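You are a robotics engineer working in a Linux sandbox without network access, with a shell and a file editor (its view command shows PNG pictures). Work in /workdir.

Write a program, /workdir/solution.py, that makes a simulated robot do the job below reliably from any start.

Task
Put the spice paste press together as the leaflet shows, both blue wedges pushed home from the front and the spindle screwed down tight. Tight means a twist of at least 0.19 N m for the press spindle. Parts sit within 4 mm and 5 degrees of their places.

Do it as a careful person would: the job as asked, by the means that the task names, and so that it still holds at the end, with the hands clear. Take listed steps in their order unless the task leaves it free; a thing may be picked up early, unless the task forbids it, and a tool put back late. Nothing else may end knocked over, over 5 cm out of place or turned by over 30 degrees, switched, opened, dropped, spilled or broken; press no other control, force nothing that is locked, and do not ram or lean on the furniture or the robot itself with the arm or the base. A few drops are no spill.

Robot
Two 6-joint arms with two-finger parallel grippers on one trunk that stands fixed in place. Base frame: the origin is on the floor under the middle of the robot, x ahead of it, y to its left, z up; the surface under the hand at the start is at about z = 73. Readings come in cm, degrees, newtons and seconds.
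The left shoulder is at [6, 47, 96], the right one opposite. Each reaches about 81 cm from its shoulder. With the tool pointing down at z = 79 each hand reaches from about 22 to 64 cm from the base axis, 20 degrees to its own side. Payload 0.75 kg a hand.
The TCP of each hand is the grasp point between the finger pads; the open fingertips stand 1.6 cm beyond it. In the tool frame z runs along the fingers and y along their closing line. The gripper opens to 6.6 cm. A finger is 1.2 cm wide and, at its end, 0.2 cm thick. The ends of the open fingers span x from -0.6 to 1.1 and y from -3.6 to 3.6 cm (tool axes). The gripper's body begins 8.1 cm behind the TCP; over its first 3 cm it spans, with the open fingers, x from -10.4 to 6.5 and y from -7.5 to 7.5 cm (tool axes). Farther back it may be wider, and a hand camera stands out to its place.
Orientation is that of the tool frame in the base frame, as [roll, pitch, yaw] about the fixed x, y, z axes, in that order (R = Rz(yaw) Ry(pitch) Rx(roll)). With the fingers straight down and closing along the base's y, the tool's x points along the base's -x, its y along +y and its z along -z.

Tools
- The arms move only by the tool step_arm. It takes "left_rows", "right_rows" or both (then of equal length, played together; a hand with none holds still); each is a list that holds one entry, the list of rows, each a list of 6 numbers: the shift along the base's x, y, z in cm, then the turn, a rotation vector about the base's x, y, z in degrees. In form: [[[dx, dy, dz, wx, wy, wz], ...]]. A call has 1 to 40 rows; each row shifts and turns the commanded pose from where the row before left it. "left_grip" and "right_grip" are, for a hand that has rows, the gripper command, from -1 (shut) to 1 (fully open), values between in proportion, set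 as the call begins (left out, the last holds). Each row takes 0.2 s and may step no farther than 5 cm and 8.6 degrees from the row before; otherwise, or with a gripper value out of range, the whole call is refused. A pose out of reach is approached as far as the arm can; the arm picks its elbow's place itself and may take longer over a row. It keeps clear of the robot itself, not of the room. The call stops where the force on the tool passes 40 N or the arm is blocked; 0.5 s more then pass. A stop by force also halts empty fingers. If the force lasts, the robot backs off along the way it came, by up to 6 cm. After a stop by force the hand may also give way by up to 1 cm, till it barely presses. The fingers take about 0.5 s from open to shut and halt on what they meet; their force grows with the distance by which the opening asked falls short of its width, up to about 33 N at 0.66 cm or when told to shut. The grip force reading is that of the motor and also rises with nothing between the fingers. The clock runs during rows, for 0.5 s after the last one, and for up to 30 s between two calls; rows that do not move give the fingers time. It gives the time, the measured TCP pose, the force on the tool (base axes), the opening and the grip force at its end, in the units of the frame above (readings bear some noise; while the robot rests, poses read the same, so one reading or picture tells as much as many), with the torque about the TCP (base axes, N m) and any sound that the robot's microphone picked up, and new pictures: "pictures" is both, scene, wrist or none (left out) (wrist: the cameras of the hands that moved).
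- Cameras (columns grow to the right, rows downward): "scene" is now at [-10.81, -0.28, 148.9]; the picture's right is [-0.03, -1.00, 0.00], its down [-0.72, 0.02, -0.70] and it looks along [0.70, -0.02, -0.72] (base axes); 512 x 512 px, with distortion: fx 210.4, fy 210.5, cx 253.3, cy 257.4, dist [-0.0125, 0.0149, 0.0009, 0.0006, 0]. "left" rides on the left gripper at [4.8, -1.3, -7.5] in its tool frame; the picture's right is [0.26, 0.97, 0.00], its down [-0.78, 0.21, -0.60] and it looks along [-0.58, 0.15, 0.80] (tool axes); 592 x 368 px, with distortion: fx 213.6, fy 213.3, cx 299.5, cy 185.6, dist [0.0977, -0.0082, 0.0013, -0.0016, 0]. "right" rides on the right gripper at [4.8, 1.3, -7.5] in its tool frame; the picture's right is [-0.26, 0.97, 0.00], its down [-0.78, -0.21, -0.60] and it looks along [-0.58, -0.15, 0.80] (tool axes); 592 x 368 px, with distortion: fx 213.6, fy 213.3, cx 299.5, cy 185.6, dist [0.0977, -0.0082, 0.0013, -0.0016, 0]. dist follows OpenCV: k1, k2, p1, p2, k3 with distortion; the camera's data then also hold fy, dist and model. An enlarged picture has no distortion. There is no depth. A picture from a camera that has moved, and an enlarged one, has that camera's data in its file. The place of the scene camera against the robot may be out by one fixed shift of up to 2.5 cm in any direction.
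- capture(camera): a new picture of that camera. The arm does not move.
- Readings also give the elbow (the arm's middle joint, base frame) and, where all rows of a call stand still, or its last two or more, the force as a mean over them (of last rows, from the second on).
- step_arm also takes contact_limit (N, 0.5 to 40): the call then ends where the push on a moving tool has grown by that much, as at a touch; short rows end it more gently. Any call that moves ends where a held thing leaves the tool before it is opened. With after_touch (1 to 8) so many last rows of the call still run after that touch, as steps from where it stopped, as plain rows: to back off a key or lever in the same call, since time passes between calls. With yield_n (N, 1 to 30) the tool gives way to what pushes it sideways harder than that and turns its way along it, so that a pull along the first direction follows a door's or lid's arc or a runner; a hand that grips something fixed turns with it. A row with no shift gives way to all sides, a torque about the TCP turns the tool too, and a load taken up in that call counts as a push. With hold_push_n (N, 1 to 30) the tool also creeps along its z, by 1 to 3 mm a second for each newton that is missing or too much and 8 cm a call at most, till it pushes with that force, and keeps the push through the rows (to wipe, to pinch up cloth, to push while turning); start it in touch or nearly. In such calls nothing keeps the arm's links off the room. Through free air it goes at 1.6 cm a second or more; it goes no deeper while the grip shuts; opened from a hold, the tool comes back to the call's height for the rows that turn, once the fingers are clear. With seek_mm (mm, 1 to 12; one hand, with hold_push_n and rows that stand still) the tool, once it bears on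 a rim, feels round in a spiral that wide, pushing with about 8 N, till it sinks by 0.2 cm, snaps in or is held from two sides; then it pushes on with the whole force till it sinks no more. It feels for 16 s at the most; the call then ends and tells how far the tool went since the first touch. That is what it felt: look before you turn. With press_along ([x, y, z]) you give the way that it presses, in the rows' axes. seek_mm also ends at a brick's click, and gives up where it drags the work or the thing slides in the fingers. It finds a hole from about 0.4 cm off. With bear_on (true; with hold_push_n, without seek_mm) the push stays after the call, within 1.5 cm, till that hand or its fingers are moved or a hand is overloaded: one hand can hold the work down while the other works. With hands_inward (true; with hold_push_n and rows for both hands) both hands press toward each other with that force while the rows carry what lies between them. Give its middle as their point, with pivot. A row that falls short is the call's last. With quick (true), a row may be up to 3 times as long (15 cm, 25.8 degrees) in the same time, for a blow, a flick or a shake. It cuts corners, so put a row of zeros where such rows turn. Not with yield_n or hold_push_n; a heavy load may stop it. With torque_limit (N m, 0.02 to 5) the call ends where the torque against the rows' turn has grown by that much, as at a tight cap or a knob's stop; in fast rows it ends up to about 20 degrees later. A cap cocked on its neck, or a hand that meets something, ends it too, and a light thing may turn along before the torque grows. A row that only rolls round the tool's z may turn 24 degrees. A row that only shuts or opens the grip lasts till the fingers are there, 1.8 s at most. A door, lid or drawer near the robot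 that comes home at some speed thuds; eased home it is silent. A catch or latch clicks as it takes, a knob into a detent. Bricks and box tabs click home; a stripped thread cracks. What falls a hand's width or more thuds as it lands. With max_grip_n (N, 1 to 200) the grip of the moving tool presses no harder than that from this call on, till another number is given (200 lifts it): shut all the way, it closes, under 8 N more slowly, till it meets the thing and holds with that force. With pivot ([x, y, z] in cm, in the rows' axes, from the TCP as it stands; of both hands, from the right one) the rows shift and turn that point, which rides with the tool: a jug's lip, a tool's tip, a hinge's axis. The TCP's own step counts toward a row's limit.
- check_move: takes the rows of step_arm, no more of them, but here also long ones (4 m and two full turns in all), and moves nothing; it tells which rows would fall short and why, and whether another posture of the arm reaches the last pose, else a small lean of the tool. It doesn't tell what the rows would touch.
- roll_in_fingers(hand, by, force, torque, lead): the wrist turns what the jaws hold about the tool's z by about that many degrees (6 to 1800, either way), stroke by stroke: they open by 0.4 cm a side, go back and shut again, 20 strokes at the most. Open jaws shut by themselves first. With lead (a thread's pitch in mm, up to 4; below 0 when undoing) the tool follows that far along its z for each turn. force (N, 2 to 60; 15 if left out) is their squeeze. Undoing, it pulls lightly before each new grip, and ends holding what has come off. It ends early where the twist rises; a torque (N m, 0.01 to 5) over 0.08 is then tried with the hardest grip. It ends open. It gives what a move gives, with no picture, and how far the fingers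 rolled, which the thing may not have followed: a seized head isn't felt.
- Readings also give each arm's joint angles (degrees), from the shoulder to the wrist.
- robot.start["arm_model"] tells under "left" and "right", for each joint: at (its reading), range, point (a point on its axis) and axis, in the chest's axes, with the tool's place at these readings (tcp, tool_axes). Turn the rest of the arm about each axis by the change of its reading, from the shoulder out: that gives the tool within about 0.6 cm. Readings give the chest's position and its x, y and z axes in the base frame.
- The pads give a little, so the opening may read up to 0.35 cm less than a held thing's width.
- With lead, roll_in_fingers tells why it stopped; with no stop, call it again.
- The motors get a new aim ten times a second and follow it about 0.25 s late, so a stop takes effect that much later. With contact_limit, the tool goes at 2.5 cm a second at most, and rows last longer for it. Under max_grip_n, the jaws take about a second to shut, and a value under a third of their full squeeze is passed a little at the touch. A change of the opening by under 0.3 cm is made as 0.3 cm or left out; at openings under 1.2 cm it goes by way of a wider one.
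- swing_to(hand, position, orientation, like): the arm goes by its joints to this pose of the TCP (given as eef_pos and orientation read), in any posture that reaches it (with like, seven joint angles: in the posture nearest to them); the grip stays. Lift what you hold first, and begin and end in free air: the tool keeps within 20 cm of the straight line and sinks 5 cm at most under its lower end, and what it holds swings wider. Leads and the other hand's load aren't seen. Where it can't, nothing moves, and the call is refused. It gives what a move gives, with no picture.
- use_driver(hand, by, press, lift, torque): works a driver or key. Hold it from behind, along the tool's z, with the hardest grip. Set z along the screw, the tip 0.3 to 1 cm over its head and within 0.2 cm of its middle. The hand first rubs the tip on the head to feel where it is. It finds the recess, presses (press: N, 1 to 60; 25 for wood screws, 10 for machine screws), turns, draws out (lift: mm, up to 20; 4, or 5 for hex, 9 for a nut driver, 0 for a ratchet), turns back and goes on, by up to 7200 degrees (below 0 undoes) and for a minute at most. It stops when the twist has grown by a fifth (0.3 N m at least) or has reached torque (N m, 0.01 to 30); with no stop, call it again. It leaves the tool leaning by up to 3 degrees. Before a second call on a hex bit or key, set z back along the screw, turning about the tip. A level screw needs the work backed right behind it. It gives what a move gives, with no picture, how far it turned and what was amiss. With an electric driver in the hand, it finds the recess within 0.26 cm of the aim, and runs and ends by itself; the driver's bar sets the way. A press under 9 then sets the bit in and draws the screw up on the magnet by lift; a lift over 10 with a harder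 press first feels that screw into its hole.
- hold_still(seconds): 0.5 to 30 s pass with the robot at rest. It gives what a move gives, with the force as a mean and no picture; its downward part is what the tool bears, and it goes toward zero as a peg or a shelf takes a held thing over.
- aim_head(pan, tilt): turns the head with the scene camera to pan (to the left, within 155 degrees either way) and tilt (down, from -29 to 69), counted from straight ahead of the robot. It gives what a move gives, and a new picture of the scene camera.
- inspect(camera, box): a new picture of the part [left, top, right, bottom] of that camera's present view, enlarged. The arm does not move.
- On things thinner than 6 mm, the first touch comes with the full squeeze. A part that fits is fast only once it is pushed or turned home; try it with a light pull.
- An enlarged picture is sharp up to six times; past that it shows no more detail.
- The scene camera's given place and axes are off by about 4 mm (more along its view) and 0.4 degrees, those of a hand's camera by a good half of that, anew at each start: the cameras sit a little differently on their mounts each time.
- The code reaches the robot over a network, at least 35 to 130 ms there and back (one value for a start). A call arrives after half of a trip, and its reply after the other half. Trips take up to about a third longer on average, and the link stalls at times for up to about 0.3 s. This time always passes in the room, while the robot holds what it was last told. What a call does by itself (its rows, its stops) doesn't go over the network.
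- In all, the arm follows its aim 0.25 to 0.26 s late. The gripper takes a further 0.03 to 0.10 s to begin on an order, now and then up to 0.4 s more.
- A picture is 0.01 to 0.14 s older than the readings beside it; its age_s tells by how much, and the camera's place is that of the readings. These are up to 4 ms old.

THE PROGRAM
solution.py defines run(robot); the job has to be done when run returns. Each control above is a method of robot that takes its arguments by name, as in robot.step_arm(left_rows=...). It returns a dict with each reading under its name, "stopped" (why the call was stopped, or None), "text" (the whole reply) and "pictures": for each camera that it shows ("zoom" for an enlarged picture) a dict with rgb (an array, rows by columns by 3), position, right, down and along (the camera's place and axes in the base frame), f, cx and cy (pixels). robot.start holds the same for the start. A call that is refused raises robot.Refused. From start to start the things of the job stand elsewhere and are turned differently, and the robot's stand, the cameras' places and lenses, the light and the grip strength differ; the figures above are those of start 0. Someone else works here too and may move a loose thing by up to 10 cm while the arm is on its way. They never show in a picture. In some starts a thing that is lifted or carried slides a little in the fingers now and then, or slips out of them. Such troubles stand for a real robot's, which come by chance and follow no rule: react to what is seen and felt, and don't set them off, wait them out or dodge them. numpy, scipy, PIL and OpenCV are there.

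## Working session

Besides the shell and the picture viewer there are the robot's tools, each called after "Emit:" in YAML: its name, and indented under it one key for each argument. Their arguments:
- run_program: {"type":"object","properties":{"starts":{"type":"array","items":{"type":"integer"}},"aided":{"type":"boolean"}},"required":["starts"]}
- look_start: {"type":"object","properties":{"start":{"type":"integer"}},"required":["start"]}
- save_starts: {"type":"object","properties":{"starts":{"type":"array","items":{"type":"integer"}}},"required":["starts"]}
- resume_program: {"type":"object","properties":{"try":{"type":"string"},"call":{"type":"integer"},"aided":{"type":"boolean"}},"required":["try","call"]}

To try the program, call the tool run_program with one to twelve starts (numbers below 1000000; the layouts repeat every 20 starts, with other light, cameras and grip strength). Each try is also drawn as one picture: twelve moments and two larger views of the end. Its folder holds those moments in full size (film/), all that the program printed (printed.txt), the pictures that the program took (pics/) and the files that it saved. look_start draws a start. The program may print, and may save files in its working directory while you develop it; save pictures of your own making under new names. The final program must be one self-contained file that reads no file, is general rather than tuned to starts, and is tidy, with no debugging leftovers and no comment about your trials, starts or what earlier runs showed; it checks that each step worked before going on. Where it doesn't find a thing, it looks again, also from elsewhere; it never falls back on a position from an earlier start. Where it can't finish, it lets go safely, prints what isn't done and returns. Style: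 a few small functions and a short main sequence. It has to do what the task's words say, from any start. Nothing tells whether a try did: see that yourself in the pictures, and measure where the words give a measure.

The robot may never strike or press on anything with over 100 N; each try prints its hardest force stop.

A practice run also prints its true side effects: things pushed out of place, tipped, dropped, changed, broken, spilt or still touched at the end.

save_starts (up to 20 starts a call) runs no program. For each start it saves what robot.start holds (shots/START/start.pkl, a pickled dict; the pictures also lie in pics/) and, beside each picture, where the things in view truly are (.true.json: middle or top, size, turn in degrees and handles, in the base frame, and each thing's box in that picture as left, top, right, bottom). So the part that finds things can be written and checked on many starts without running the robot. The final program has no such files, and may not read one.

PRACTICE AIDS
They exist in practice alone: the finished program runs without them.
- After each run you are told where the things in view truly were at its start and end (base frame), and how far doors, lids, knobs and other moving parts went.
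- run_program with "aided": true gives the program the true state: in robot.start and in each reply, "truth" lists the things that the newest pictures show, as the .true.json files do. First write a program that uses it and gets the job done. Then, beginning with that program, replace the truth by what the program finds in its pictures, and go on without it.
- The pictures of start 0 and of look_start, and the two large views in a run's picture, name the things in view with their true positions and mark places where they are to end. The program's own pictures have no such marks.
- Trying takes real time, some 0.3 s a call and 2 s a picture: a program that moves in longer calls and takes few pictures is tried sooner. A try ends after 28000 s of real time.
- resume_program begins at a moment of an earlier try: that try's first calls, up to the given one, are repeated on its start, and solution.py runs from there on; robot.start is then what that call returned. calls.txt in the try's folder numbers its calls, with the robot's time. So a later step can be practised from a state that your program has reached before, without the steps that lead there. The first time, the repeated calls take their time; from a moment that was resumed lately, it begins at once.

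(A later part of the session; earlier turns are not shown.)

```bash
cd /workdir; cat src/c_see.py src/d_arm.py
```

```text
# ---------------------------------------------------------------- pictures and edge fitting

# Logarithms of red to green, blue to green and brightness, each against the table top's.
COLOURS = {"oak": (0.37, -0.2, -0.1), "pine": (0.3, -0.19, 0.1), "steel": (0.24, -0.01, -0.25),
           "mahogany": (0.48, -0.12, -0.73), "black": (0.2, 0.05, -1.1), "red": (0.89, -0.17, -0.77),
           "blue": (-0.14, 0.51, -0.28)}


def camera_pose(data):
    T = at(*data["position"])
    T[:3, :3] = Rotation.from_matrix(np.c_[data["right"], data["down"], data["along"]]).as_matrix()
    return T


def stitched(tiles):
    """One picture out of several enlargements from the same camera pose."""
    f = min(t["f"] for t in tiles)
    centres = np.array([(t["cx"], t["cy"]) for t in tiles]) * [[f / t["f"]] for t in tiles]
    sizes = np.array([t["rgb"].shape[1::-1] for t in tiles]) * [[f / t["f"]] for t in tiles]
    centre = centres.max(0)
    size = (centre - centres + sizes).max(0).astype(int)
    rgb = np.zeros((size[1], size[0], 3), np.uint8)
    for t, own in zip(tiles, centres):
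        cv2.warpAffine(t["rgb"], np.c_[np.eye(2) * f / t["f"], centre - own], size.tolist(), rgb,
                       borderMode=cv2.BORDER_TRANSPARENT)
    return {**tiles[0], "rgb": rgb, "f": f, "cx": centre[0], "cy": centre[1]}


def edge_strength(slope, brightness):
    return np.clip((slope / (brightness + 40) - 0.04) / 0.16, 0, 1)


def widened(image, reach):
    disc = cv2.getStructuringElement(cv2.MORPH_ELLIPSE, (2 * reach + 1,) * 2)
    return cv2.GaussianBlur(cv2.dilate(image, disc), (0, 0), 0.5 * reach)


class Picture:
    """A picture and the camera (a Body) that took it."""

    def __init__(self, data, camera):
        self.camera = camera
        self.rgb = cv2.GaussianBlur(data["rgb"].astype(np.float32), (0, 0), 0.7)
        self.focus = np.array([data["f"], data.get("fy", data["f"])])
        self.centre = np.array([data["cx"], data["cy"]])
        self.dist = data.get("dist", np.zeros(5))
        self.extent = np.array(self.rgb.shape[1::-1])

    def pixels(self, points):
        """Pixels of points that are given in the camera's frame."""
        xy = points[..., :2] / np.maximum(points[..., 2:], 0.5)
        if np.any(self.dist):
            k1, k2, p1, p2, _ = self.dist
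            x, y, r2 = xy[..., 0], xy[..., 1], np.minimum((xy ** 2).sum(-1), 4)
            radial = 1 + k1 * r2 + k2 * r2 ** 2
            xy = np.stack([x * radial + 2 * p1 * x * y + p2 * (r2 + 2 * x * x),
                           y * radial + 2 * p2 * x * y + p1 * (r2 + 2 * y * y)], -1)
        return xy * self.focus + self.centre

    def project(self, points):
        return self.pixels(apply(inv(self.camera.world), points))

    def shows(self, uv, border=3):
        return ((uv > border) & (uv < self.extent - 1 - border)).all(-1)

    def colours(self, uv):
        flat = uv.reshape(len(uv), -1, 2).astype(np.float32)
        found = cv2.remap(self.rgb, flat, None, cv2.INTER_LINEAR, borderMode=cv2.BORDER_REPLICATE)
        return found.reshape(*uv.shape[:-1], 3)

    def sample(self, image, uv, *layer):
        u, v = np.moveaxis(np.clip(uv + 0.5, 0, self.extent - 1).astype(np.int32), -1, 0)
        return image[(*layer, v, u)]

    def colour_map(self, name, table_colour):
        """How well each pixel fits the named colour, from 0 to 1."""
        r, g, b = np.moveaxis(np.log((self.rgb + 12) / (np.float32(table_colour) + 12)), 2, 0)
        gaps = (np.stack([r - g, b - g, (r + g + b) / 3], -1) - COLOURS[name]) / (0.09, 0.08, 0.45)
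        fits = np.exp(-0.5 * (gaps ** 2).sum(-1)).astype(np.float32)
        return cv2.GaussianBlur(cv2.morphologyEx(fits, cv2.MORPH_OPEN, np.ones((4, 4))), (0, 0), 2)

    def edge_maps(self, reach, known=()):
        """For each of six directions, how clear an edge across it lies within reach of each pixel.
        The known edges are left out."""
        gx, gy = (cv2.Sobel(self.rgb, -1, *order, scale=0.25) for order in ((1, 0), (0, 1)))
        slopes = np.float32([norm(np.cos(a) * gx + np.sin(a) * gy) for a in np.arange(6) * np.pi / 6])
        steepest = slopes.max(0) + 1e-6
        strength = edge_strength(steepest, self.rgb.mean(2))
        for uv in (uv for edges in known for uv in edges.uv):
            cv2.circle(strength, np.round(uv).astype(int).tolist(), 3, 0, -1)
        maps = np.array([widened(strength * (slope / steepest) ** 6, reach) for slope in slopes])
        return maps - 0.6 * maps.mean(0)

    def rate(self, maps, uv, normals, colour=None, outline=None):
        """How well each row of edge points lies on the edge maps, with the colour inside its outline
        and not outside. Rare directions count more."""
        direction = np.round(np.arctan2(normals[:, 1], normals[:, 0]) * 6 / np.pi).astype(int) % 6
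        weight = np.bincount(direction)[direction] ** -0.5
        score = self.sample(maps, uv, direction)
        if colour is not None:
            beside = np.float32(6 * normals)
            score = 0.6 * score + outline * (self.sample(colour, uv - beside) - 0.7 * self.sample(colour, uv + beside))
        return (score * self.shows(uv)) @ weight / weight.sum()


class Edges:
    """The edge points of a body that a picture should show, and the edges found beside them."""

    def __init__(self, picture, body, others=(), spacing=4.0, border=3):
        self.picture, self.body = picture, body
        shape, to_camera = body.shape, inv(picture.camera.world) @ body.world
        eye = inv(to_camera)[:3, 3]
        view = unit(eye - shape.points)
        facing = np.stack([(view * shape.n1).sum(1), (view * shape.n2).sum(1)])
        outline = (facing.prod(0) < 0) & ~shape.hollow
        sharp = ((shape.n1 * shape.n2).sum(1) < 0.85) & (shape.radius < 0.13)
        crease = sharp & np.where(shape.hollow, facing.max(0) > 0.1, facing.min(0) > 0.05)
        seen = apply(to_camera, shape.points)
        index = np.flatnonzero((outline | crease) & (seen[:, 2] > 3) & picture.shows(picture.pixels(seen), border))
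        probes = apply(body.world, shape.points[index] + 0.05 * view[index])
        for other in {body, *others} - {picture.camera.parent} if len(index) else ():
            back = inv(other.world)
            margin = -0.02 if other is body else other.margin
            shown = ~other.shape.hides(apply(back, picture.camera.world[:3, 3]), apply(back, probes), margin)
            index, probes = index[shown], probes[shown]
        inward = -(shape.n1 + shape.n2)[index]
        out = unit(np.cross(shape.along[index], view[index]))
        out *= np.where((out * inward).sum(1) > 0, -1, 1)[:, None]
        depth = inward / (1 + (shape.n1 * shape.n2).sum(1))[index, None]
        rounding = np.where(outline[index, None], depth + out, 0) * shape.radius[index, None]
        points = shape.points[index] + rounding
        uv, ahead, outside = (picture.pixels(apply(to_camera, points + d))
                              for d in (0, 0.01 * shape.along[index], 0.01 * out))
        normal = unit(ahead - uv) @ [[0, 1], [-1, 0]]
        normal *= np.sign((normal * (outside - uv)).sum(1))[:, None]
        keep = np.unique(np.c_[uv // spacing, shape.source[index, :3]], axis=0, return_index=True)[1]
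        keep = keep[norm(ahead - uv)[keep] > 0.002 * picture.focus[0] / seen[index[keep], 2]]
        self.index, self.points, self.uv, self.normal = index[keep], points[keep], uv[keep], normal[keep]
        self.bounds = outline[self.index] & (shape.colour[self.index] == shape.solids[0].colour)

    def search(self, width):
        """Finds the colour edges along each point's normal, with their strengths."""
        s = np.arange(-int(width) - 3, int(width) + 4.0)
        tangent = self.normal @ [[0, 1], [-1, 0]]
        line = self.uv[:, None] + s[:, None] * self.normal[:, None]
        profile = sum(self.picture.colours(line + k * tangent[:, None]) for k in (-2, -1, 0, 1, 2)) / 5
        slope = norm(profile[:, 2:] - profile[:, :-2])
        before, here, after = slope[:, :-2], slope[:, 1:-1], slope[:, 2:]
        peak = (here > before) & (here >= after) & self.picture.shows(line[:, 2:-2], 1)
        self.offsets = s[2:-2] + np.where(peak, 0.5 * (after - before) / (2 * here - before - after + 1e-6), 0)
        self.strength = peak * edge_strength(here, profile[:, 2:-2].mean(2))

    def misses(self, blur):
        """How far the found edges lie from the points now, in pixels, and how much each counts."""
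        uv = self.picture.project(apply(self.body.world, self.points))
        gap = self.offsets - ((uv - self.uv) * self.normal).sum(1)[:, None]
        weight = self.strength * np.exp(-0.5 * (gap / blur) ** 2)
        total = weight.sum(1) + 1e-9
        return (weight * gap).sum(1) / total, total / (total + 0.15)

    def slopes(self, frames):
        """How the points move along their normals for each cm and degree of each frame's own twist."""
        world = apply(self.body.world, self.points)
        uv = self.picture.project(world)
        grad = np.stack([((self.picture.project(world + 0.01 * axis) - uv) * self.normal).sum(1) / 0.01
                         for axis in np.eye(3)], 1)
        columns = np.zeros((len(world), len(frames), 6))
        for k, frame in enumerate(frames):
            sign = self.body.rides_on(frame) - self.picture.camera.rides_on(frame)
            if sign:
                own = sign * grad @ frame.world[:3, :3]
                columns[:, k] = np.c_[own, np.radians(np.cross(apply(inv(frame.world), world), own))]
        return columns.reshape(len(world), -1)


def spread(*sigmas):
    """The covariance of a twist whose six numbers vary independently."""
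    return np.diag(np.maximum(sigmas, 1e-4) ** 2)


def fit(pictures, bodies, free, others=(), blurs=(4.0, 2.0, 1.2, 0.8), expected=None):
    """Moves the free frames, each within its covariance about its expected pose, until the bodies'
    edges lie on those in the pictures. Gives the edges and the covariances that remain."""
    expected = {frame: frame.local for frame in free} | (expected or {})
    prior = block_diag(*(np.linalg.inv(cov) for cov in free.values()))
    for blur in blurs:
        found = [Edges(p, b, [*bodies, *others]) for p in pictures for b in bodies]
        found = [e for e in found if len(e.points)]
        for e in found:
            e.search(3 * blur)
            e.jacobian = e.slopes(free)
        for _ in range(5):
            A = prior
            b = -prior @ np.concatenate([twist(inv(expected[frame]) @ frame.local) for frame in free])
            for e in found:
                miss, weight = e.misses(blur)
                weighted = e.jacobian.T * weight / (1.5 * blur) ** 2
                A, b = A + weighted @ e.jacobian, b + weighted @ miss
            for frame, change in zip(free, np.linalg.solve(A, b).reshape(-1, 6)):
                frame.local = frame.local @ pose(change[:3], change[3:])
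    cov = np.linalg.inv(A)
    return found, {frame: cov[6 * k:6 * k + 6, 6 * k:6 * k + 6] for k, frame in enumerate(free)}


def agreement(found, bodies=None):
    """The share of the bodies' edge points that lie on an edge in the pictures; few points count less."""
    weights = [e.misses(0.8)[1] for e in found if bodies is None or e.body in bodies]
    return sum(w.sum() for w in weights) / (sum(map(len, weights)) + 6)


def likely_twists(picture, bodies, others, frame, cov, count):
    """Searches the frame's covariance for the twists that lay the bodies best on the picture's edges."""
    found = [Edges(picture, b, [*bodies, *others], spacing=7) for b in bodies]
    points = np.vstack([apply(inv(frame.world) @ e.body.world, e.points) for e in found])
    if len(points) < 10:
        return np.zeros((1, 6))
    few = slice(None, None, len(points) // 200 + 1)
    points, normals = points[few], np.vstack([e.normal for e in found])[few]
    sign = -1 if picture.camera.rides_on(frame) else 1
    random, twists = np.random.default_rng(0), np.zeros((1, 6))
    for scale, reach in ((1.3, 9), (0.3, 4)):
        twists = np.vstack([twists, np.resize(twists, (3000, 6)) + scale * random.multivariate_normal(np.zeros(6), cov, 3000)])
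        moved = points + sign * (twists[:, None, :3] + np.cross(np.radians(twists[:, None, 3:]), points))
        score = picture.rate(picture.edge_maps(reach), picture.project(apply(frame.world, moved)), normals)
        twists = twists[np.argsort(0.003 * (twists @ np.linalg.inv(cov) * twists).sum(1) - score)[:40]]
    return distinct(twists, lambda a, b: norm(a[:3] - b[:3]) + 0.2 * norm(a[3:] - b[3:]) > 0.8, count)


def best_fit(pictures, bodies, others, frame, cov, guesses=3):
    """Moves one frame, from wherever in its covariance it may be, to where the bodies fit best.
    Gives the agreement."""
    expected, results = frame.local, []
    for change in likely_twists(pictures[0], bodies, others, frame, cov, guesses) if guesses else [np.zeros(6)]:
        frame.local = expected @ pose(change[:3], change[3:])
        found, _ = fit(pictures, bodies, {frame: cov}, others, (3, 1.5, 0.9), {frame: expected})
        results.append((agreement(found), frame.local))
    quality, frame.local = max(results, key=lambda r: r[0])
    return quality


def likely_poses(picture, maps, colour, shape, attitudes, places, count=10):
    """The poses, out of the attitudes at the places, that lay the shape best on the edge maps."""
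    rated, to_camera = [], inv(picture.camera.world)
    tiles = np.unique(places[:, :2] // 36, axis=0, return_inverse=True)[1].ravel()
    for tile, attitude in itertools.product(set(tiles), attitudes):
        near = places[tiles == tile]
        e = Edges(picture, Body("trial", shape, at(*near.mean(0)) @ attitude), border=-np.inf)
        if len(e.points) >= 10:
            few = slice(None, None, len(e.points) // 70 + 1)
            seen = np.float32(apply(to_camera @ attitude, e.points[few])) + np.float32(near @ to_camera[:3, :3].T)[:, None]
            score = picture.rate(maps, picture.pixels(seen), e.normal[few], colour, e.bounds[few])
            rated += [(score[i], at(*near[i]) @ attitude) for i in np.argsort(-score)[:10]]
    poses = [T for _, T in sorted(rated, key=lambda r: -r[0])]
    return distinct(poses, lambda A, B: norm(apply(A, shape.corners) - apply(B, shape.corners)).max() > 1.1, count)


def distinct(ranked, differ, count):
    chosen = []
    for item in ranked:
        if len(chosen) < count and all(differ(item, other) for other in chosen):
            chosen.append(item)
    return chosen


# ---------------------------------------------------------------- the arms

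LINKS = ((0, 0, 0), (0, 0, 0), (5.955, 0, 30), (0, 0, 30), (0, 0, 0), (0, 0, 0))
AXES = np.array([Z, Y, Y, Z, Y, Z])
TOOL = 19.97                                            # from the wrist's centre to the TCP
LIMITS = np.array([(-170, -100, 24, -165, 12, -170), (170, 68, 170, 165, 122, 170)])
FRICTION = np.array([0.12, 1.25, 0.3, 0.12, 0.13, 0.1])  # how far each joint trails its command, in degrees
OPEN = 6.6
# What may be wrong in an arm's readings: each joint's zero, its sag under load, the arm's place against
# the scene camera, the camera's place on the hand, and a rest that holds only nearby.
ERRORS = np.r_[[1.3] * 6, [1.2] * 6, [1.3] * 3, [0.1] * 3, 0.25, 0.25, 0.25, 0.6, 0.6, 0.6]
# What else keeps an arm from its command: an offset of the commanded pose, and each joint's sag.
OFFSET = np.r_[[0.5] * 3, [0.7] * 3, np.zeros(6)]
SAG = np.r_[np.zeros(6), 0.3, 1, 1, 0.7, 1, 0.5]


def senses(path):
    """Which way each joint turns along the path; zero where it is not worth a move."""
    way = path[-1] - path[0]
    return np.sign(way) * (abs(way) > np.maximum(0.15 * FRICTION, 0.05))


class Arm:
    """An arm's kinematics, its command, and what its camera has taught about its readings."""

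    def __init__(self, side, start):
        self.side, self.held = side, None
        self.shoulder = np.add(start["chest position"], start["arm_model"][side]["point"][1])
        self.hand = Body(side + " hand", hand_shape(-1.3 if side == "left" else 1.3), margin=0.6)
        self.fingers = [Body("finger", finger_shape(s), parent=self.hand, margin=0.08) for s in (1, -1)]
        self.forearm = Body("forearm", Shape([box(3, 3, (-2, 32))], pitch=5), margin=1.0)
        self.grasp = Body("grasp", parent=self.hand)
        self.errors, self.cov = np.zeros(len(ERRORS)), np.diag(ERRORS ** 2)
        self.read(start)
        self.camera = Body("camera", local=inv(self.reported) @ camera_pose(start["pictures"][side]), parent=self.hand)
        self.command, self.learnt_at = self.reported, self.joints
        self.trail, self.trail_cov = np.zeros(12), np.diag((OFFSET + SAG) ** 2)

    def read(self, reading):
        self.reported = at(*reading[self.side + "_eef_pos"])
        self.reported[:3, :3] = Rotation.from_euler("xyz", reading[self.side + "_orientation"], degrees=True).as_matrix()
        self.joints, self.width = self.inverse(self.reported), reading[self.side + "_width"]
        self.hand.local = self.reported @ self.correction(self.joints)
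        self.forearm.local = self.hand.local @ inv(self.reported) @ self.links(self.joints)[2]
        for finger, sign in zip(self.fingers, (1, -1)):
            finger.local = at(y=sign * self.width / 2)

    def links(self, joints):
        """The frames of the six joints and of the tool."""
        frames = [at(*self.shoulder)]
        for link, axis, angle in zip(LINKS, AXES, joints):
            frames.append(frames[-1] @ pose(link, axis * angle))
        return np.array(frames[1:] + [frames[-1] @ at(z=TOOL)])

    def inverse(self, T):
        wrist = T[:3, 3] - TOOL * T[:3, 2] - self.shoulder
        upper, fore, crook = norm(LINKS[2]), LINKS[3][2], np.arctan2(LINKS[2][0], LINKS[2][2])
        elbow = np.arccos(np.clip((wrist @ wrist - upper ** 2 - fore ** 2) / (2 * upper * fore), -1, 1))
        lean = np.arctan2(norm(wrist[:2]), wrist[2]) - np.arctan2(fore * np.sin(elbow), upper + fore * np.cos(elbow))
        arm = np.degrees([np.arctan2(wrist[1], wrist[0]), lean - crook, elbow + crook])
        R = (rot(z=arm[0]) @ rot(y=arm[1] + arm[2])).T @ T
        return np.r_[arm, np.degrees(np.arctan2([R[1, 2], norm(R[:2, 2]), R[2, 1]], [R[0, 2], R[2, 2], -R[2, 0]]))]

    def jacobian(self, joints):
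        """How a degree of each joint moves the tool, in the base's axes."""
        frames = self.links(joints)
        axes = np.einsum("nij,nj->ni", frames[:6, :3, :3], AXES)
        return np.c_[np.radians(np.cross(axes, frames[6, :3, 3] - frames[:6, :3, 3])), axes].T

    def effects(self, joints):
        """How each of the errors moves the tool, in the tool's own axes."""
        J, R = self.jacobian(joints), self.links(joints)[6, :3, :3]
        turns = np.r_[R.T @ J[:3], R.T @ J[3:]]
        levers = (np.cross(J[3:].T, 10 * R[:, 2])[:, 2] - np.degrees(J[2])) / (40, 40, 30, 10, 10, 10)
        return np.c_[turns, turns * levers, np.r_[R.T, np.zeros((3, 3))], np.eye(6, 3), np.eye(6)]

    def correction(self, joints):
        error = self.effects(joints) @ self.errors
        return pose(error[:3], error[3:])

    def pose_at(self, joints):
        return self.links(joints)[6] @ self.correction(joints)

    def joints_for(self, T):
        """The joints' readings that truly put the tool at T."""
        joints = self.inverse(T)
        for _ in range(2):
            joints = self.inverse(T @ inv(self.correction(joints)))
        return joints

    def slack(self, T):
        """How many degrees the joints stay within their limits with the tool at T."""
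        for solve in (self.inverse, self.joints_for):
            joints = solve(T)
            slack = min((joints - LIMITS[0]).min(), (LIMITS[1] - joints).min())
            if slack < -12:
                break
        return slack

    def doubt(self):
        """The covariance of the hand's pose, grown with the way it has come since the last look."""
        kept = np.exp(-0.02 - norm(self.joints - self.learnt_at) / 60)
        scale = np.r_[np.ones(len(ERRORS) - 6), np.full(6, kept)]
        self.errors, self.learnt_at = self.errors * scale, self.joints
        self.cov = self.cov * np.outer(scale, scale) + np.diag((1 - scale ** 2) * ERRORS ** 2)
        self.hand.local = self.reported @ self.correction(self.joints)
        H = self.effects(self.joints)
        return H @ self.cov @ H.T

    def learn(self, cov):
        """Takes over the hand's pose as a picture has shown it, with its covariance."""
        H = self.effects(self.joints)
        before = H @ self.cov @ H.T
        gain = self.cov @ H.T @ np.linalg.inv(before)
        self.errors = self.errors + gain @ (twist(inv(self.reported) @ self.hand.local) - H @ self.errors)
        self.cov = self.cov - gain @ (before - cov) @ gain.T

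    def path_to(self, T, straight, count):
        """Joint angles from here to T, along a straight line or as the joints go."""
        if not straight:
            return np.linspace(self.joints, self.joints_for(T), count + 1)
        way = step_between(self.hand.world, T)
        return np.array([self.joints] + [self.joints_for(stepped(self.hand.world, way * (k + 1) / count)) for k in range(count)])

    def poses_to(self, T, straight, count):
        return [self.pose_at(joints) for joints in self.path_to(T, straight, count)]

    def rows(self, path):
        """The rows that lead the joints along the path; the first take up their friction."""
        poses = [stepped(self.links(joints + self.trail[6:] + FRICTION * senses(path))[6], self.trail[:6]) for joints in path]
        lead_in, count = step_between(self.command, poses[0]), int(distance(self.command, poses[0]) / 0.7) + 1
        poses = [stepped(self.command, lead_in * k / count) for k in range(count)] + poses
        self.command = poses[-1]
        return [step_between(A, B).tolist() for A, B in itertools.pairwise(poses)]

    def learn_trail(self, path):
        """Learns how the arm trails its command from where it has ended after the path, in free air."""
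        J, way = self.jacobian(self.joints), norm(path[-1] - path[0])
        H = np.c_[np.eye(6), J]
        cov = self.trail_cov + np.diag(OFFSET ** 2 * (0.002 + 0.0001 * way) + SAG ** 2 * (0.0025 + 0.0007 * way))
        noise = spread(*[0.08] * 6) + J @ spread(*FRICTION * np.where(senses(path), 0.15, 0.7)) @ J.T
        gain = cov @ H.T @ np.linalg.inv(H @ cov @ H.T + noise)
        self.trail = self.trail + gain @ step_between(self.reported, self.links(path[-1])[6])
        self.trail_cov = cov - gain @ H @ cov

    def forget_command(self):
        """Takes the command to be where the robot has set it by itself, at the readings."""
        self.command, self.trail_cov = self.reported, self.trail_cov + np.diag(OFFSET ** 2)

    def shapes(self, T, width):
        """The gripper's shapes and their poses with the tool at T."""
        return [(self.hand.shape, T)] + [(f.shape, T @ at(y=s * width / 2)) for f, s in zip(self.fingers, (1, -1))]
```

```bash
cd /workdir; cat src/e_cell.py src/f_plan.py
```

```text
# ---------------------------------------------------------------- the robot and what it knows of the table

TABLE = 73.0
BOARD = 0.8
FIELD = (27, 80), (-52, 52)                             # the part of the table that is searched
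AT_REST = spread(0.1, 0.1, 0, 0, 0, 0.6)                # how far things may be off since the last look
NUDGED = spread(0.4, 0.4, 0, 0, 0, 3)
ASKEW = spread(0.25, 0.25, 0.6, 3, 3, 3)
GRIPPED = spread(0.1, 0.05, 0.1, 0.5, 0.8, 0.5)
SLIPPED = spread(0.4, 0.15, 0.4, 1.5, 5, 2)
STILL = [0] * 6
GOOD = 0.47                                             # the agreement of a right fit is above this


class Cell:
    def __init__(self, robot):
        self.robot = robot
        self.arms = [Arm(side, robot.start) for side in ("left", "right")]
        self.base, self.parts = press_parts()
        self.boards = [Thing("board", Shape([box(12.5, 15, (0, BOARD), "oak")])) for _ in range(2)]
        self.stands = stands(self.parts)
        self.things = []                                # those whose places are known
        self.limits = [Body("table", Shape([box(150, 150, (0, TABLE))], pitch=50)),
                       Body("robot", Shape([box((-40, 22), 60, (0, 82))], pitch=50))]
        self.head = self.wide = self.table_colour = None

    def everything(self):
        return [self.base, *self.boards, *self.parts, *self.stands]

    def riders(self, thing):
        """The thing and all that it carries."""
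        return [t for t in self.everything() if t.rides_on(thing)]

    def read(self, reading):
        for arm in self.arms:
            arm.read(reading)
        return reading

    # -------- moving

    def step(self, rows, **options):
        """Plays the arms' rows. Where a call is stopped, the commands fall back to the readings."""
        for first in range(0, max(map(len, rows.values())), 40):
            reading = self.read(self.robot.step_arm(**{arm.side + "_rows": [own[first:first + 40]] for arm, own in rows.items()}, **options))
            short = reading["stopped"] or "out of reach" in reading["text"]
            for arm in rows if short else ():
                arm.forget_command()
            if reading["stopped"]:
                raise Lost(reading["stopped"].split(";")[0])
            if short:
                return False
        return True

    def move(self, goals, straight=True, pace=2.5, touching=False, **options):
        """Moves hands to their goals together, at so many cm a row."""
        longest = max(norm(np.reshape(step_between(A, B), (2, 3))) @ (1, 0.55)
                      for arm, T in goals.items() for A, B in itertools.pairwise(arm.poses_to(T, straight, 10)))
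        paths = {arm: arm.path_to(T, straight, int(10 * longest / pace) + 1) for arm, T in goals.items()}
        rows = {arm: arm.rows(path) for arm, path in paths.items()}
        count = max(map(len, rows.values()))
        if self.step({arm: [STILL] * (count - len(own)) + own + [STILL] for arm, own in rows.items()}, **options) and not touching:
            for arm, path in paths.items():
                arm.learn_trail(path)

    def reach(self, goals, within=0.15, tries=4, **options):
        """Moves hands through free air until the readings put them within so many cm of their goals."""
        for _ in range(tries):
            self.move(goals, **options)
            if all(distance(arm.hand.world, T) < within for arm, T in goals.items()):
                break

    def grip(self, widths):
        self.step({arm: [STILL] for arm in widths}, **{arm.side + "_grip": 2 * min(w, OPEN) / OPEN - 1 for arm, w in widths.items()})

    def obstacles(self, arm):
        bodies = self.limits + self.things + self.robot_bodies()
        return [body for body in bodies if body is not arm.forearm and not body.rides_on(arm.hand)]

    # -------- looking

    def robot_bodies(self):
        return [body for arm in self.arms for body in (arm.hand, *arm.fingers, arm.forearm)]

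    def enlarged(self, points):
        """An enlarged picture from the scene camera that shows all the points."""
        uv = np.clip(self.wide.project(points), 0, self.wide.extent - 1)
        low, size = uv.min(0), np.ptp(uv, axis=0)
        counts = np.ceil(size / (0.46 * self.wide.focus)).astype(int)
        side = max((size / counts).max() + 3, self.wide.extent[0] / 7)
        tiles = []
        for cell in np.ndindex(*counts):
            corner = np.clip(low + (np.add(cell, 0.5)) * size / counts - side / 2, 0, self.wide.extent - side)
            box = np.r_[corner, corner + side].astype(int).tolist()
            tiles.append(self.robot.inspect(camera="scene", box=box)["pictures"]["zoom"])
        return Picture(stitched(tiles), self.head)

    def close_up(self, point):
        return self.enlarged(point + np.array(corners(8, 14, 6)))

    def overview(self, nearest):
        return self.enlarged([(x, y, z) for x in (nearest, 72) for y in FIELD[1] for z in (TABLE, TABLE + 8)])

    def from_hand(self, arm):
        return Picture(self.robot.capture(camera=arm.side)["pictures"][arm.side], arm.camera)

    def calibrate(self, arm):
        """Finds how the camera sits on the hand by where it shows the open fingers' ends."""
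        ends = [Body("end", Shape(finger.shape.solids[:1], 0.15), parent=finger) for finger in arm.fingers]
        found, _ = fit([self.from_hand(arm)], ends, {arm.camera: spread(0.2, 0.2, 0.3, 0.25, 0.25, 0.25)}, blurs=(8, 5, 3, 2, 1.2, 0.8))
        DEBUG and note("camera", arm.side, twist(arm.camera.local)[:3], round(agreement(found), 2))

    def check_load(self, arm, picture):
        """Finds the load anew in the hand's picture if it has slid in the fingers."""
        others, fits = self.robot_bodies() + self.things, []
        for cov, guesses, handicap in ((GRIPPED, 0, 0), (SLIPPED, 3, 0.12)):
            arm.grasp.local = np.eye(4)
            fits.append((best_fit([picture], [arm.held], others, arm.grasp, cov, guesses) - handicap, arm.grasp.local))
            if fits[0][0] > 0.62:
                break
        quality, arm.grasp.local = max(fits, key=lambda f: f[0])
        if quality > fits[0][0]:
            DEBUG and print("  slipped %.2f %.2f" % (fits[0][0], quality + 0.12), twist(arm.grasp.local))
            arm.held.local, arm.grasp.local = arm.grasp.local @ arm.held.local, np.eye(4)

    def look(self, arm, around=None):
        """Corrects the hand's pose, its load's and those of the things in view by a picture from the hand,
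        and one from the scene camera if a point to look around is given. Gives the pictures and the edges."""
        pictures = [self.from_hand(arm)] + ([] if around is None else [self.close_up(around)])
        standing = [t for t in self.things if t is not arm.held]
        mounted = [p for p in self.parts if p.parent is p.host]
        cov = arm.doubt()
        free = {arm.hand: cov} | {t: AT_REST for t in standing if not t.parent} | {p: spread(*p.play) for p in mounted}
        if arm.held:
            free[arm.grasp] = GRIPPED
            self.check_load(arm, pictures[0])
        before = {frame: frame.local for frame in free}
        expected = before | {arm.grasp: np.eye(4)} | {p: p.seat for p in mounted}
        unsure = norm(np.sqrt(np.diag(cov)) * (1, 1, 0.5, 0.2, 0.2, 0.1)) > 0.25
        for widening in (1, 6) if unsure else (0, 6):
            if widening:
                best_fit(pictures[:1], standing, self.robot_bodies() + self.things, arm.hand, widening * cov)
            found, left = fit(pictures, self.things, free, self.robot_bodies(), (2.0, 1.2, 0.8), expected)
            DEBUG and self.log(arm, pictures, found, before, cov)
            seen = [e for e in found if e.picture is pictures[0] and e.body is not arm.held]
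            if agreement(seen) > GOOD or sum(len(e.points) for e in seen) < 40:
                arm.learn(left[arm.hand])
                return pictures, found
            for frame, local in before.items():
                frame.local = local
        raise Lost(f"the {arm.side} camera does not show what it should")

    def locate(self, thing, cov, picture=None):
        """Corrects a thing's pose within the covariance by the scene camera. Gives the agreement."""
        picture = picture or self.close_up(apply(thing.world, thing.shape.middle))
        return best_fit([picture], self.riders(thing), self.robot_bodies() + self.things, thing, cov)

    def support(self, places):
        """The places, each at the height of the board or table under it."""
        places = np.c_[np.asarray(places)[:, :2], np.full(len(places), TABLE)]
        for board in (b for b in self.boards if b in self.things):
            places[board.shape.contains(apply(inv(board.world), places + (0, 0, BOARD / 2))), 2] += BOARD
        return places

    def find(self, thing, picture, depth=0.03):
        """Searches the picture for a thing, with all that it carries, on the table and on the boards."""
        others = self.things
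        shape = Shape([Solid(apply(inv(thing.world) @ t.world, s.corners), s.colour, s.radius)
                       for t in self.riders(thing) for s in t.shape.solids])
        colour = picture.colour_map(shape.solids[0].colour, self.table_colour)
        maps = picture.edge_maps(5, [Edges(picture, t, others, 2) for t in others])
        places = self.support(list(itertools.product(*(np.arange(*side, 0.8) for side in FIELD))))
        places = places[picture.sample(cv2.dilate(colour, np.ones((99, 99))), picture.project(places)) > 0.4]
        yaws = np.arange(0, 360 / len(thing.turns[:2]), min(15, 70 / shape.size))
        best = 0.0, None
        for T in likely_poses(picture, maps, colour, shape, [rot(z=a) @ rest for rest in thing.rests for a in yaws], places):
            foot = Body("foot", local=at(*T[:3, 3]))
            trial = Body(thing.name, shape, inv(foot.local) @ T, foot)
            found, _ = fit([picture], [trial], {foot: spread(1, 1, depth, 0, 0, 8)}, others + self.robot_bodies(), (6, 3, 1.5, 0.8))
            if agreement(found) > 0.4:
                score = agreement(found) + picture.rate(maps, found[0].uv, found[0].normal, colour, found[0].bounds)
                foot.local[2, 3] = T[2, 3] if thing in self.parts else TABLE
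                if score > best[0] and clearance([(shape, trial.world)], others) > -0.35:
                    best = score, trial.world
        DEBUG and note(thing.name[:5], round(best[0], 2), end=" ")
        if best[0] < 0.92:
            raise Lost(f"the {thing.name} was not found")
        thing.put(min((best[1] @ rot(z=turn) for turn in thing.turns), key=lambda T: distance(T, thing.world)))
        self.things = others + self.riders(thing)

    def survey(self):
        """Finds everything on the table, and with that the scene camera's height and tilt."""
        data = self.read(self.robot.aim_head(pan=0, tilt=50))["pictures"]["scene"]
        self.head = Body("head", local=camera_pose(data))
        self.wide = Picture(data, self.head)
        front = [(x, y, TABLE) for x in range(28, 42, 2) for y in range(-30, 31, 4)]
        self.table_colour = np.median(self.wide.colours(self.wide.project(front)), 0)
        picture, mount = self.overview(40), {self.head: self.head.local}
        for thing in (self.base, *self.boards):
            self.find(thing, picture, depth=1.5)
        free = {self.head: spread(1.5, 1.5, 1.5, 0.4, 0.4, 0.4)} | {t: spread(1, 1, 0, 0, 0, 2) for t in self.things}
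        fit([picture], self.things, free, blurs=(12, 8, 4, 2, 1.2, 0.8))
        for part in sorted(self.parts, key=lambda p: (p.shape.solids[0].colour == "steel", -len(p.shape.points))):
            self.find(part, picture)
        for stand in self.stands:
            board = min(self.boards, key=lambda b: norm(b.world[:2, 3] - stand.world[:2, 3]))
            quarters = round((yaw_of(stand.world) - yaw_of(board.world)) / 90)
            stand.put(at(*stand.world[:3, 3]) @ rot(z=yaw_of(board.world) + 90 * quarters), board)
        back = max(apply(b.world, b.shape.corners)[:, 0].max() for b in self.boards) + 3
        self.limits.append(Body("whatever stands behind the boards", Shape([box((back, 150), 150, (0, 200))], pitch=50)))
        fit([picture], self.things, free | {p: AT_REST for p in self.parts}, blurs=(2, 1.2, 0.8), expected=mount)

    def review(self):
        """Checks all loose things against a new picture, and searches for those that are gone."""
        picture = self.overview(24)
        loose = [t for t in self.everything() if not t.parent]
        gone = [t for t in loose if t not in self.things or self.locate(t, NUDGED, picture) < 0.6]
        DEBUG and print("gone:", [t.name for t in gone])
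        self.things = [t for t in self.things if not any(t.rides_on(g) for g in gone)]
        for thing in gone:
            self.find(thing, picture)


# ---------------------------------------------------------------- choosing grips and routes

PAD = 0.35                                              # the pads' middle along the tool's x
FAR, NEAR = 8.0, 3.0                                    # how far from a grip the hand stops to look
LIFT = 4.5


def tool_poses(grips):
    """Every way to take the grips: the tool's pose in the thing's frame, and the width between the pads."""
    for (point, axis, width), sign, lean in itertools.product(grips, (1, -1), np.arange(-180, 180, 7.5)):
        y, z = sign * axis, rot(*axis * lean)[:3, :3] @ -Z
        G = at(*point)
        G[:3, :3] = np.c_[np.cross(y, z), y, z]
        yield G @ at(x=-PAD), width


def grip_cost(cell, arm, thing, G, width, stations, spare, limit):
    """How awkward it is to hold the thing by G at all the stations; infinite where it is beyond the limit."""
    tools = [T @ G for T in stations] + [stations[0] @ G @ at(z=-FAR)]
    leans = [180 - tilt_of(T) for T in tools]
    cost = 0.02 * np.mean(leans) if max(leans) < 72 else np.inf
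    slack = np.inf
    for k, T in enumerate(tools):
        own = arm.slack(T) if cost < limit else -1
        slack = min(slack, own)
        if cost + 0.1 * max(0, 14 - slack) >= limit or own < spare * (2 <= k < len(stations)):
            return np.inf
    cost += 0.1 * max(0, 14 - slack)
    riders = cell.riders(thing)
    if clearance(arm.shapes(thing.world @ G, width + 1.2), riders) < 0.05:
        return np.inf
    others = [body for body in cell.limits + cell.things if body not in riders]
    gap = min(clearance(arm.shapes(T, width + 1.2), others) for T in tools)
    return cost + 2 * max(0, 1.2 - gap) if gap > 0.15 else np.inf


def choose_grip(cell, thing, grips, arms, ways, spare=0):
    """The easiest arm, grip and way, out of ways that each list the poses the thing has to be held in;
    None where there is none. From the third pose on, the joints have so many degrees to spare."""
    best = np.inf, None
    options = sorted(tool_poses(grips), key=lambda g: -tilt_of(thing.world @ g[0]))
    for (G, width), arm, way in itertools.product(options, arms, ways):
        cost = grip_cost(cell, arm, thing, G, width, way, spare, best[0])
        if cost < best[0]:
            best = cost, (arm, G, width, way)
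    DEBUG and best[1] and note("grip", thing.name, arm_text(*best[1]), "cost %.2f" % best[0])
    return best[1]


def free_spots(cell, part):
    """Poses in which the part could stand on the bare table, the nearest first."""
    others = [t for t in cell.things if t is not part]
    spots = [at(x, y, TABLE) @ rot(z=yaw) for x in (34, 40, 48) for y in (-34, -26, -4, 4, 30, 38) for yaw in (0, 90)]
    spots = [T for T in spots if clearance([(part.shape, T)], others) > 2.5]
    return sorted(spots, key=lambda T: norm(T[:2, 3] - part.world[:2, 3]) + 0.1 * abs(yaw_of(T)))


def raised(arm, T, rise):
    """The pose so much higher, and as much nearer to the shoulder as the arm's reach needs."""
    inward = unit((arm.shoulder - T[:3, 3]) * (1, 1, 0))
    poses = [at(*Z * rise + inward * pull) @ T for pull in range(0, rise + 1, 2)]
    return next((P for P in poses if arm.slack(P) > 3), poses[-1])


def room(cell, arm, T):
    """The gap between the hand, with its load, and everything else, if the tool were at T."""
    shapes = arm.shapes(T, arm.width)
    if arm.held:
        shapes.append((arm.held.shape, T @ inv(arm.hand.world) @ arm.held.world))
    return clearance(shapes, cell.obstacles(arm))


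def route(cell, arm, goal):
    """The lowest way to the goal that keeps clear of everything, as poses to swing through."""
    start = arm.hand.world
    ends = room(cell, arm, start), room(cell, arm, goal)

    def clear(A, B):
        path = np.linspace(arm.joints_for(A), arm.joints_for(B), int(distance(A, B) / 2.5) + 2)
        for T in map(arm.pose_at, path[1:]):
            needed = min(2.5, *(min(gap, 1.6) - 0.4 + 0.15 * norm(T[:2, 3] - end[:2, 3]) for gap, end in zip(ends, (start, goal))))
            if room(cell, arm, T) < needed:
                return False
        return True

    for up, down in sorted(itertools.product(range(0, 25, 4), repeat=2), key=lambda r: (max(r), sum(r))):
        poses = [start, raised(arm, start, up), raised(arm, goal, down), goal]
        if min(map(arm.slack, poses[1:3])) > -4 and all(clear(*poses[k:k + 2]) for k in (1, 0, 2)):
            return poses[1 + (up == 0):4 - (down == 0)]
    raise Failed(f"the {arm.side} hand found no clear way")


def travel(cell, arm, goal):
    for T in route(cell, arm, goal):
        cell.reach({arm: T}, within=1.0, tries=2, straight=False, pace=3.0 if arm.held else 4.5)


def park(cell, arm):
    goal = at(24, np.sign(arm.shoulder[1]) * 44, 104) @ rot(y=180)
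    if distance(arm.hand.world, goal) > 5:
        travel(cell, arm, goal)
```

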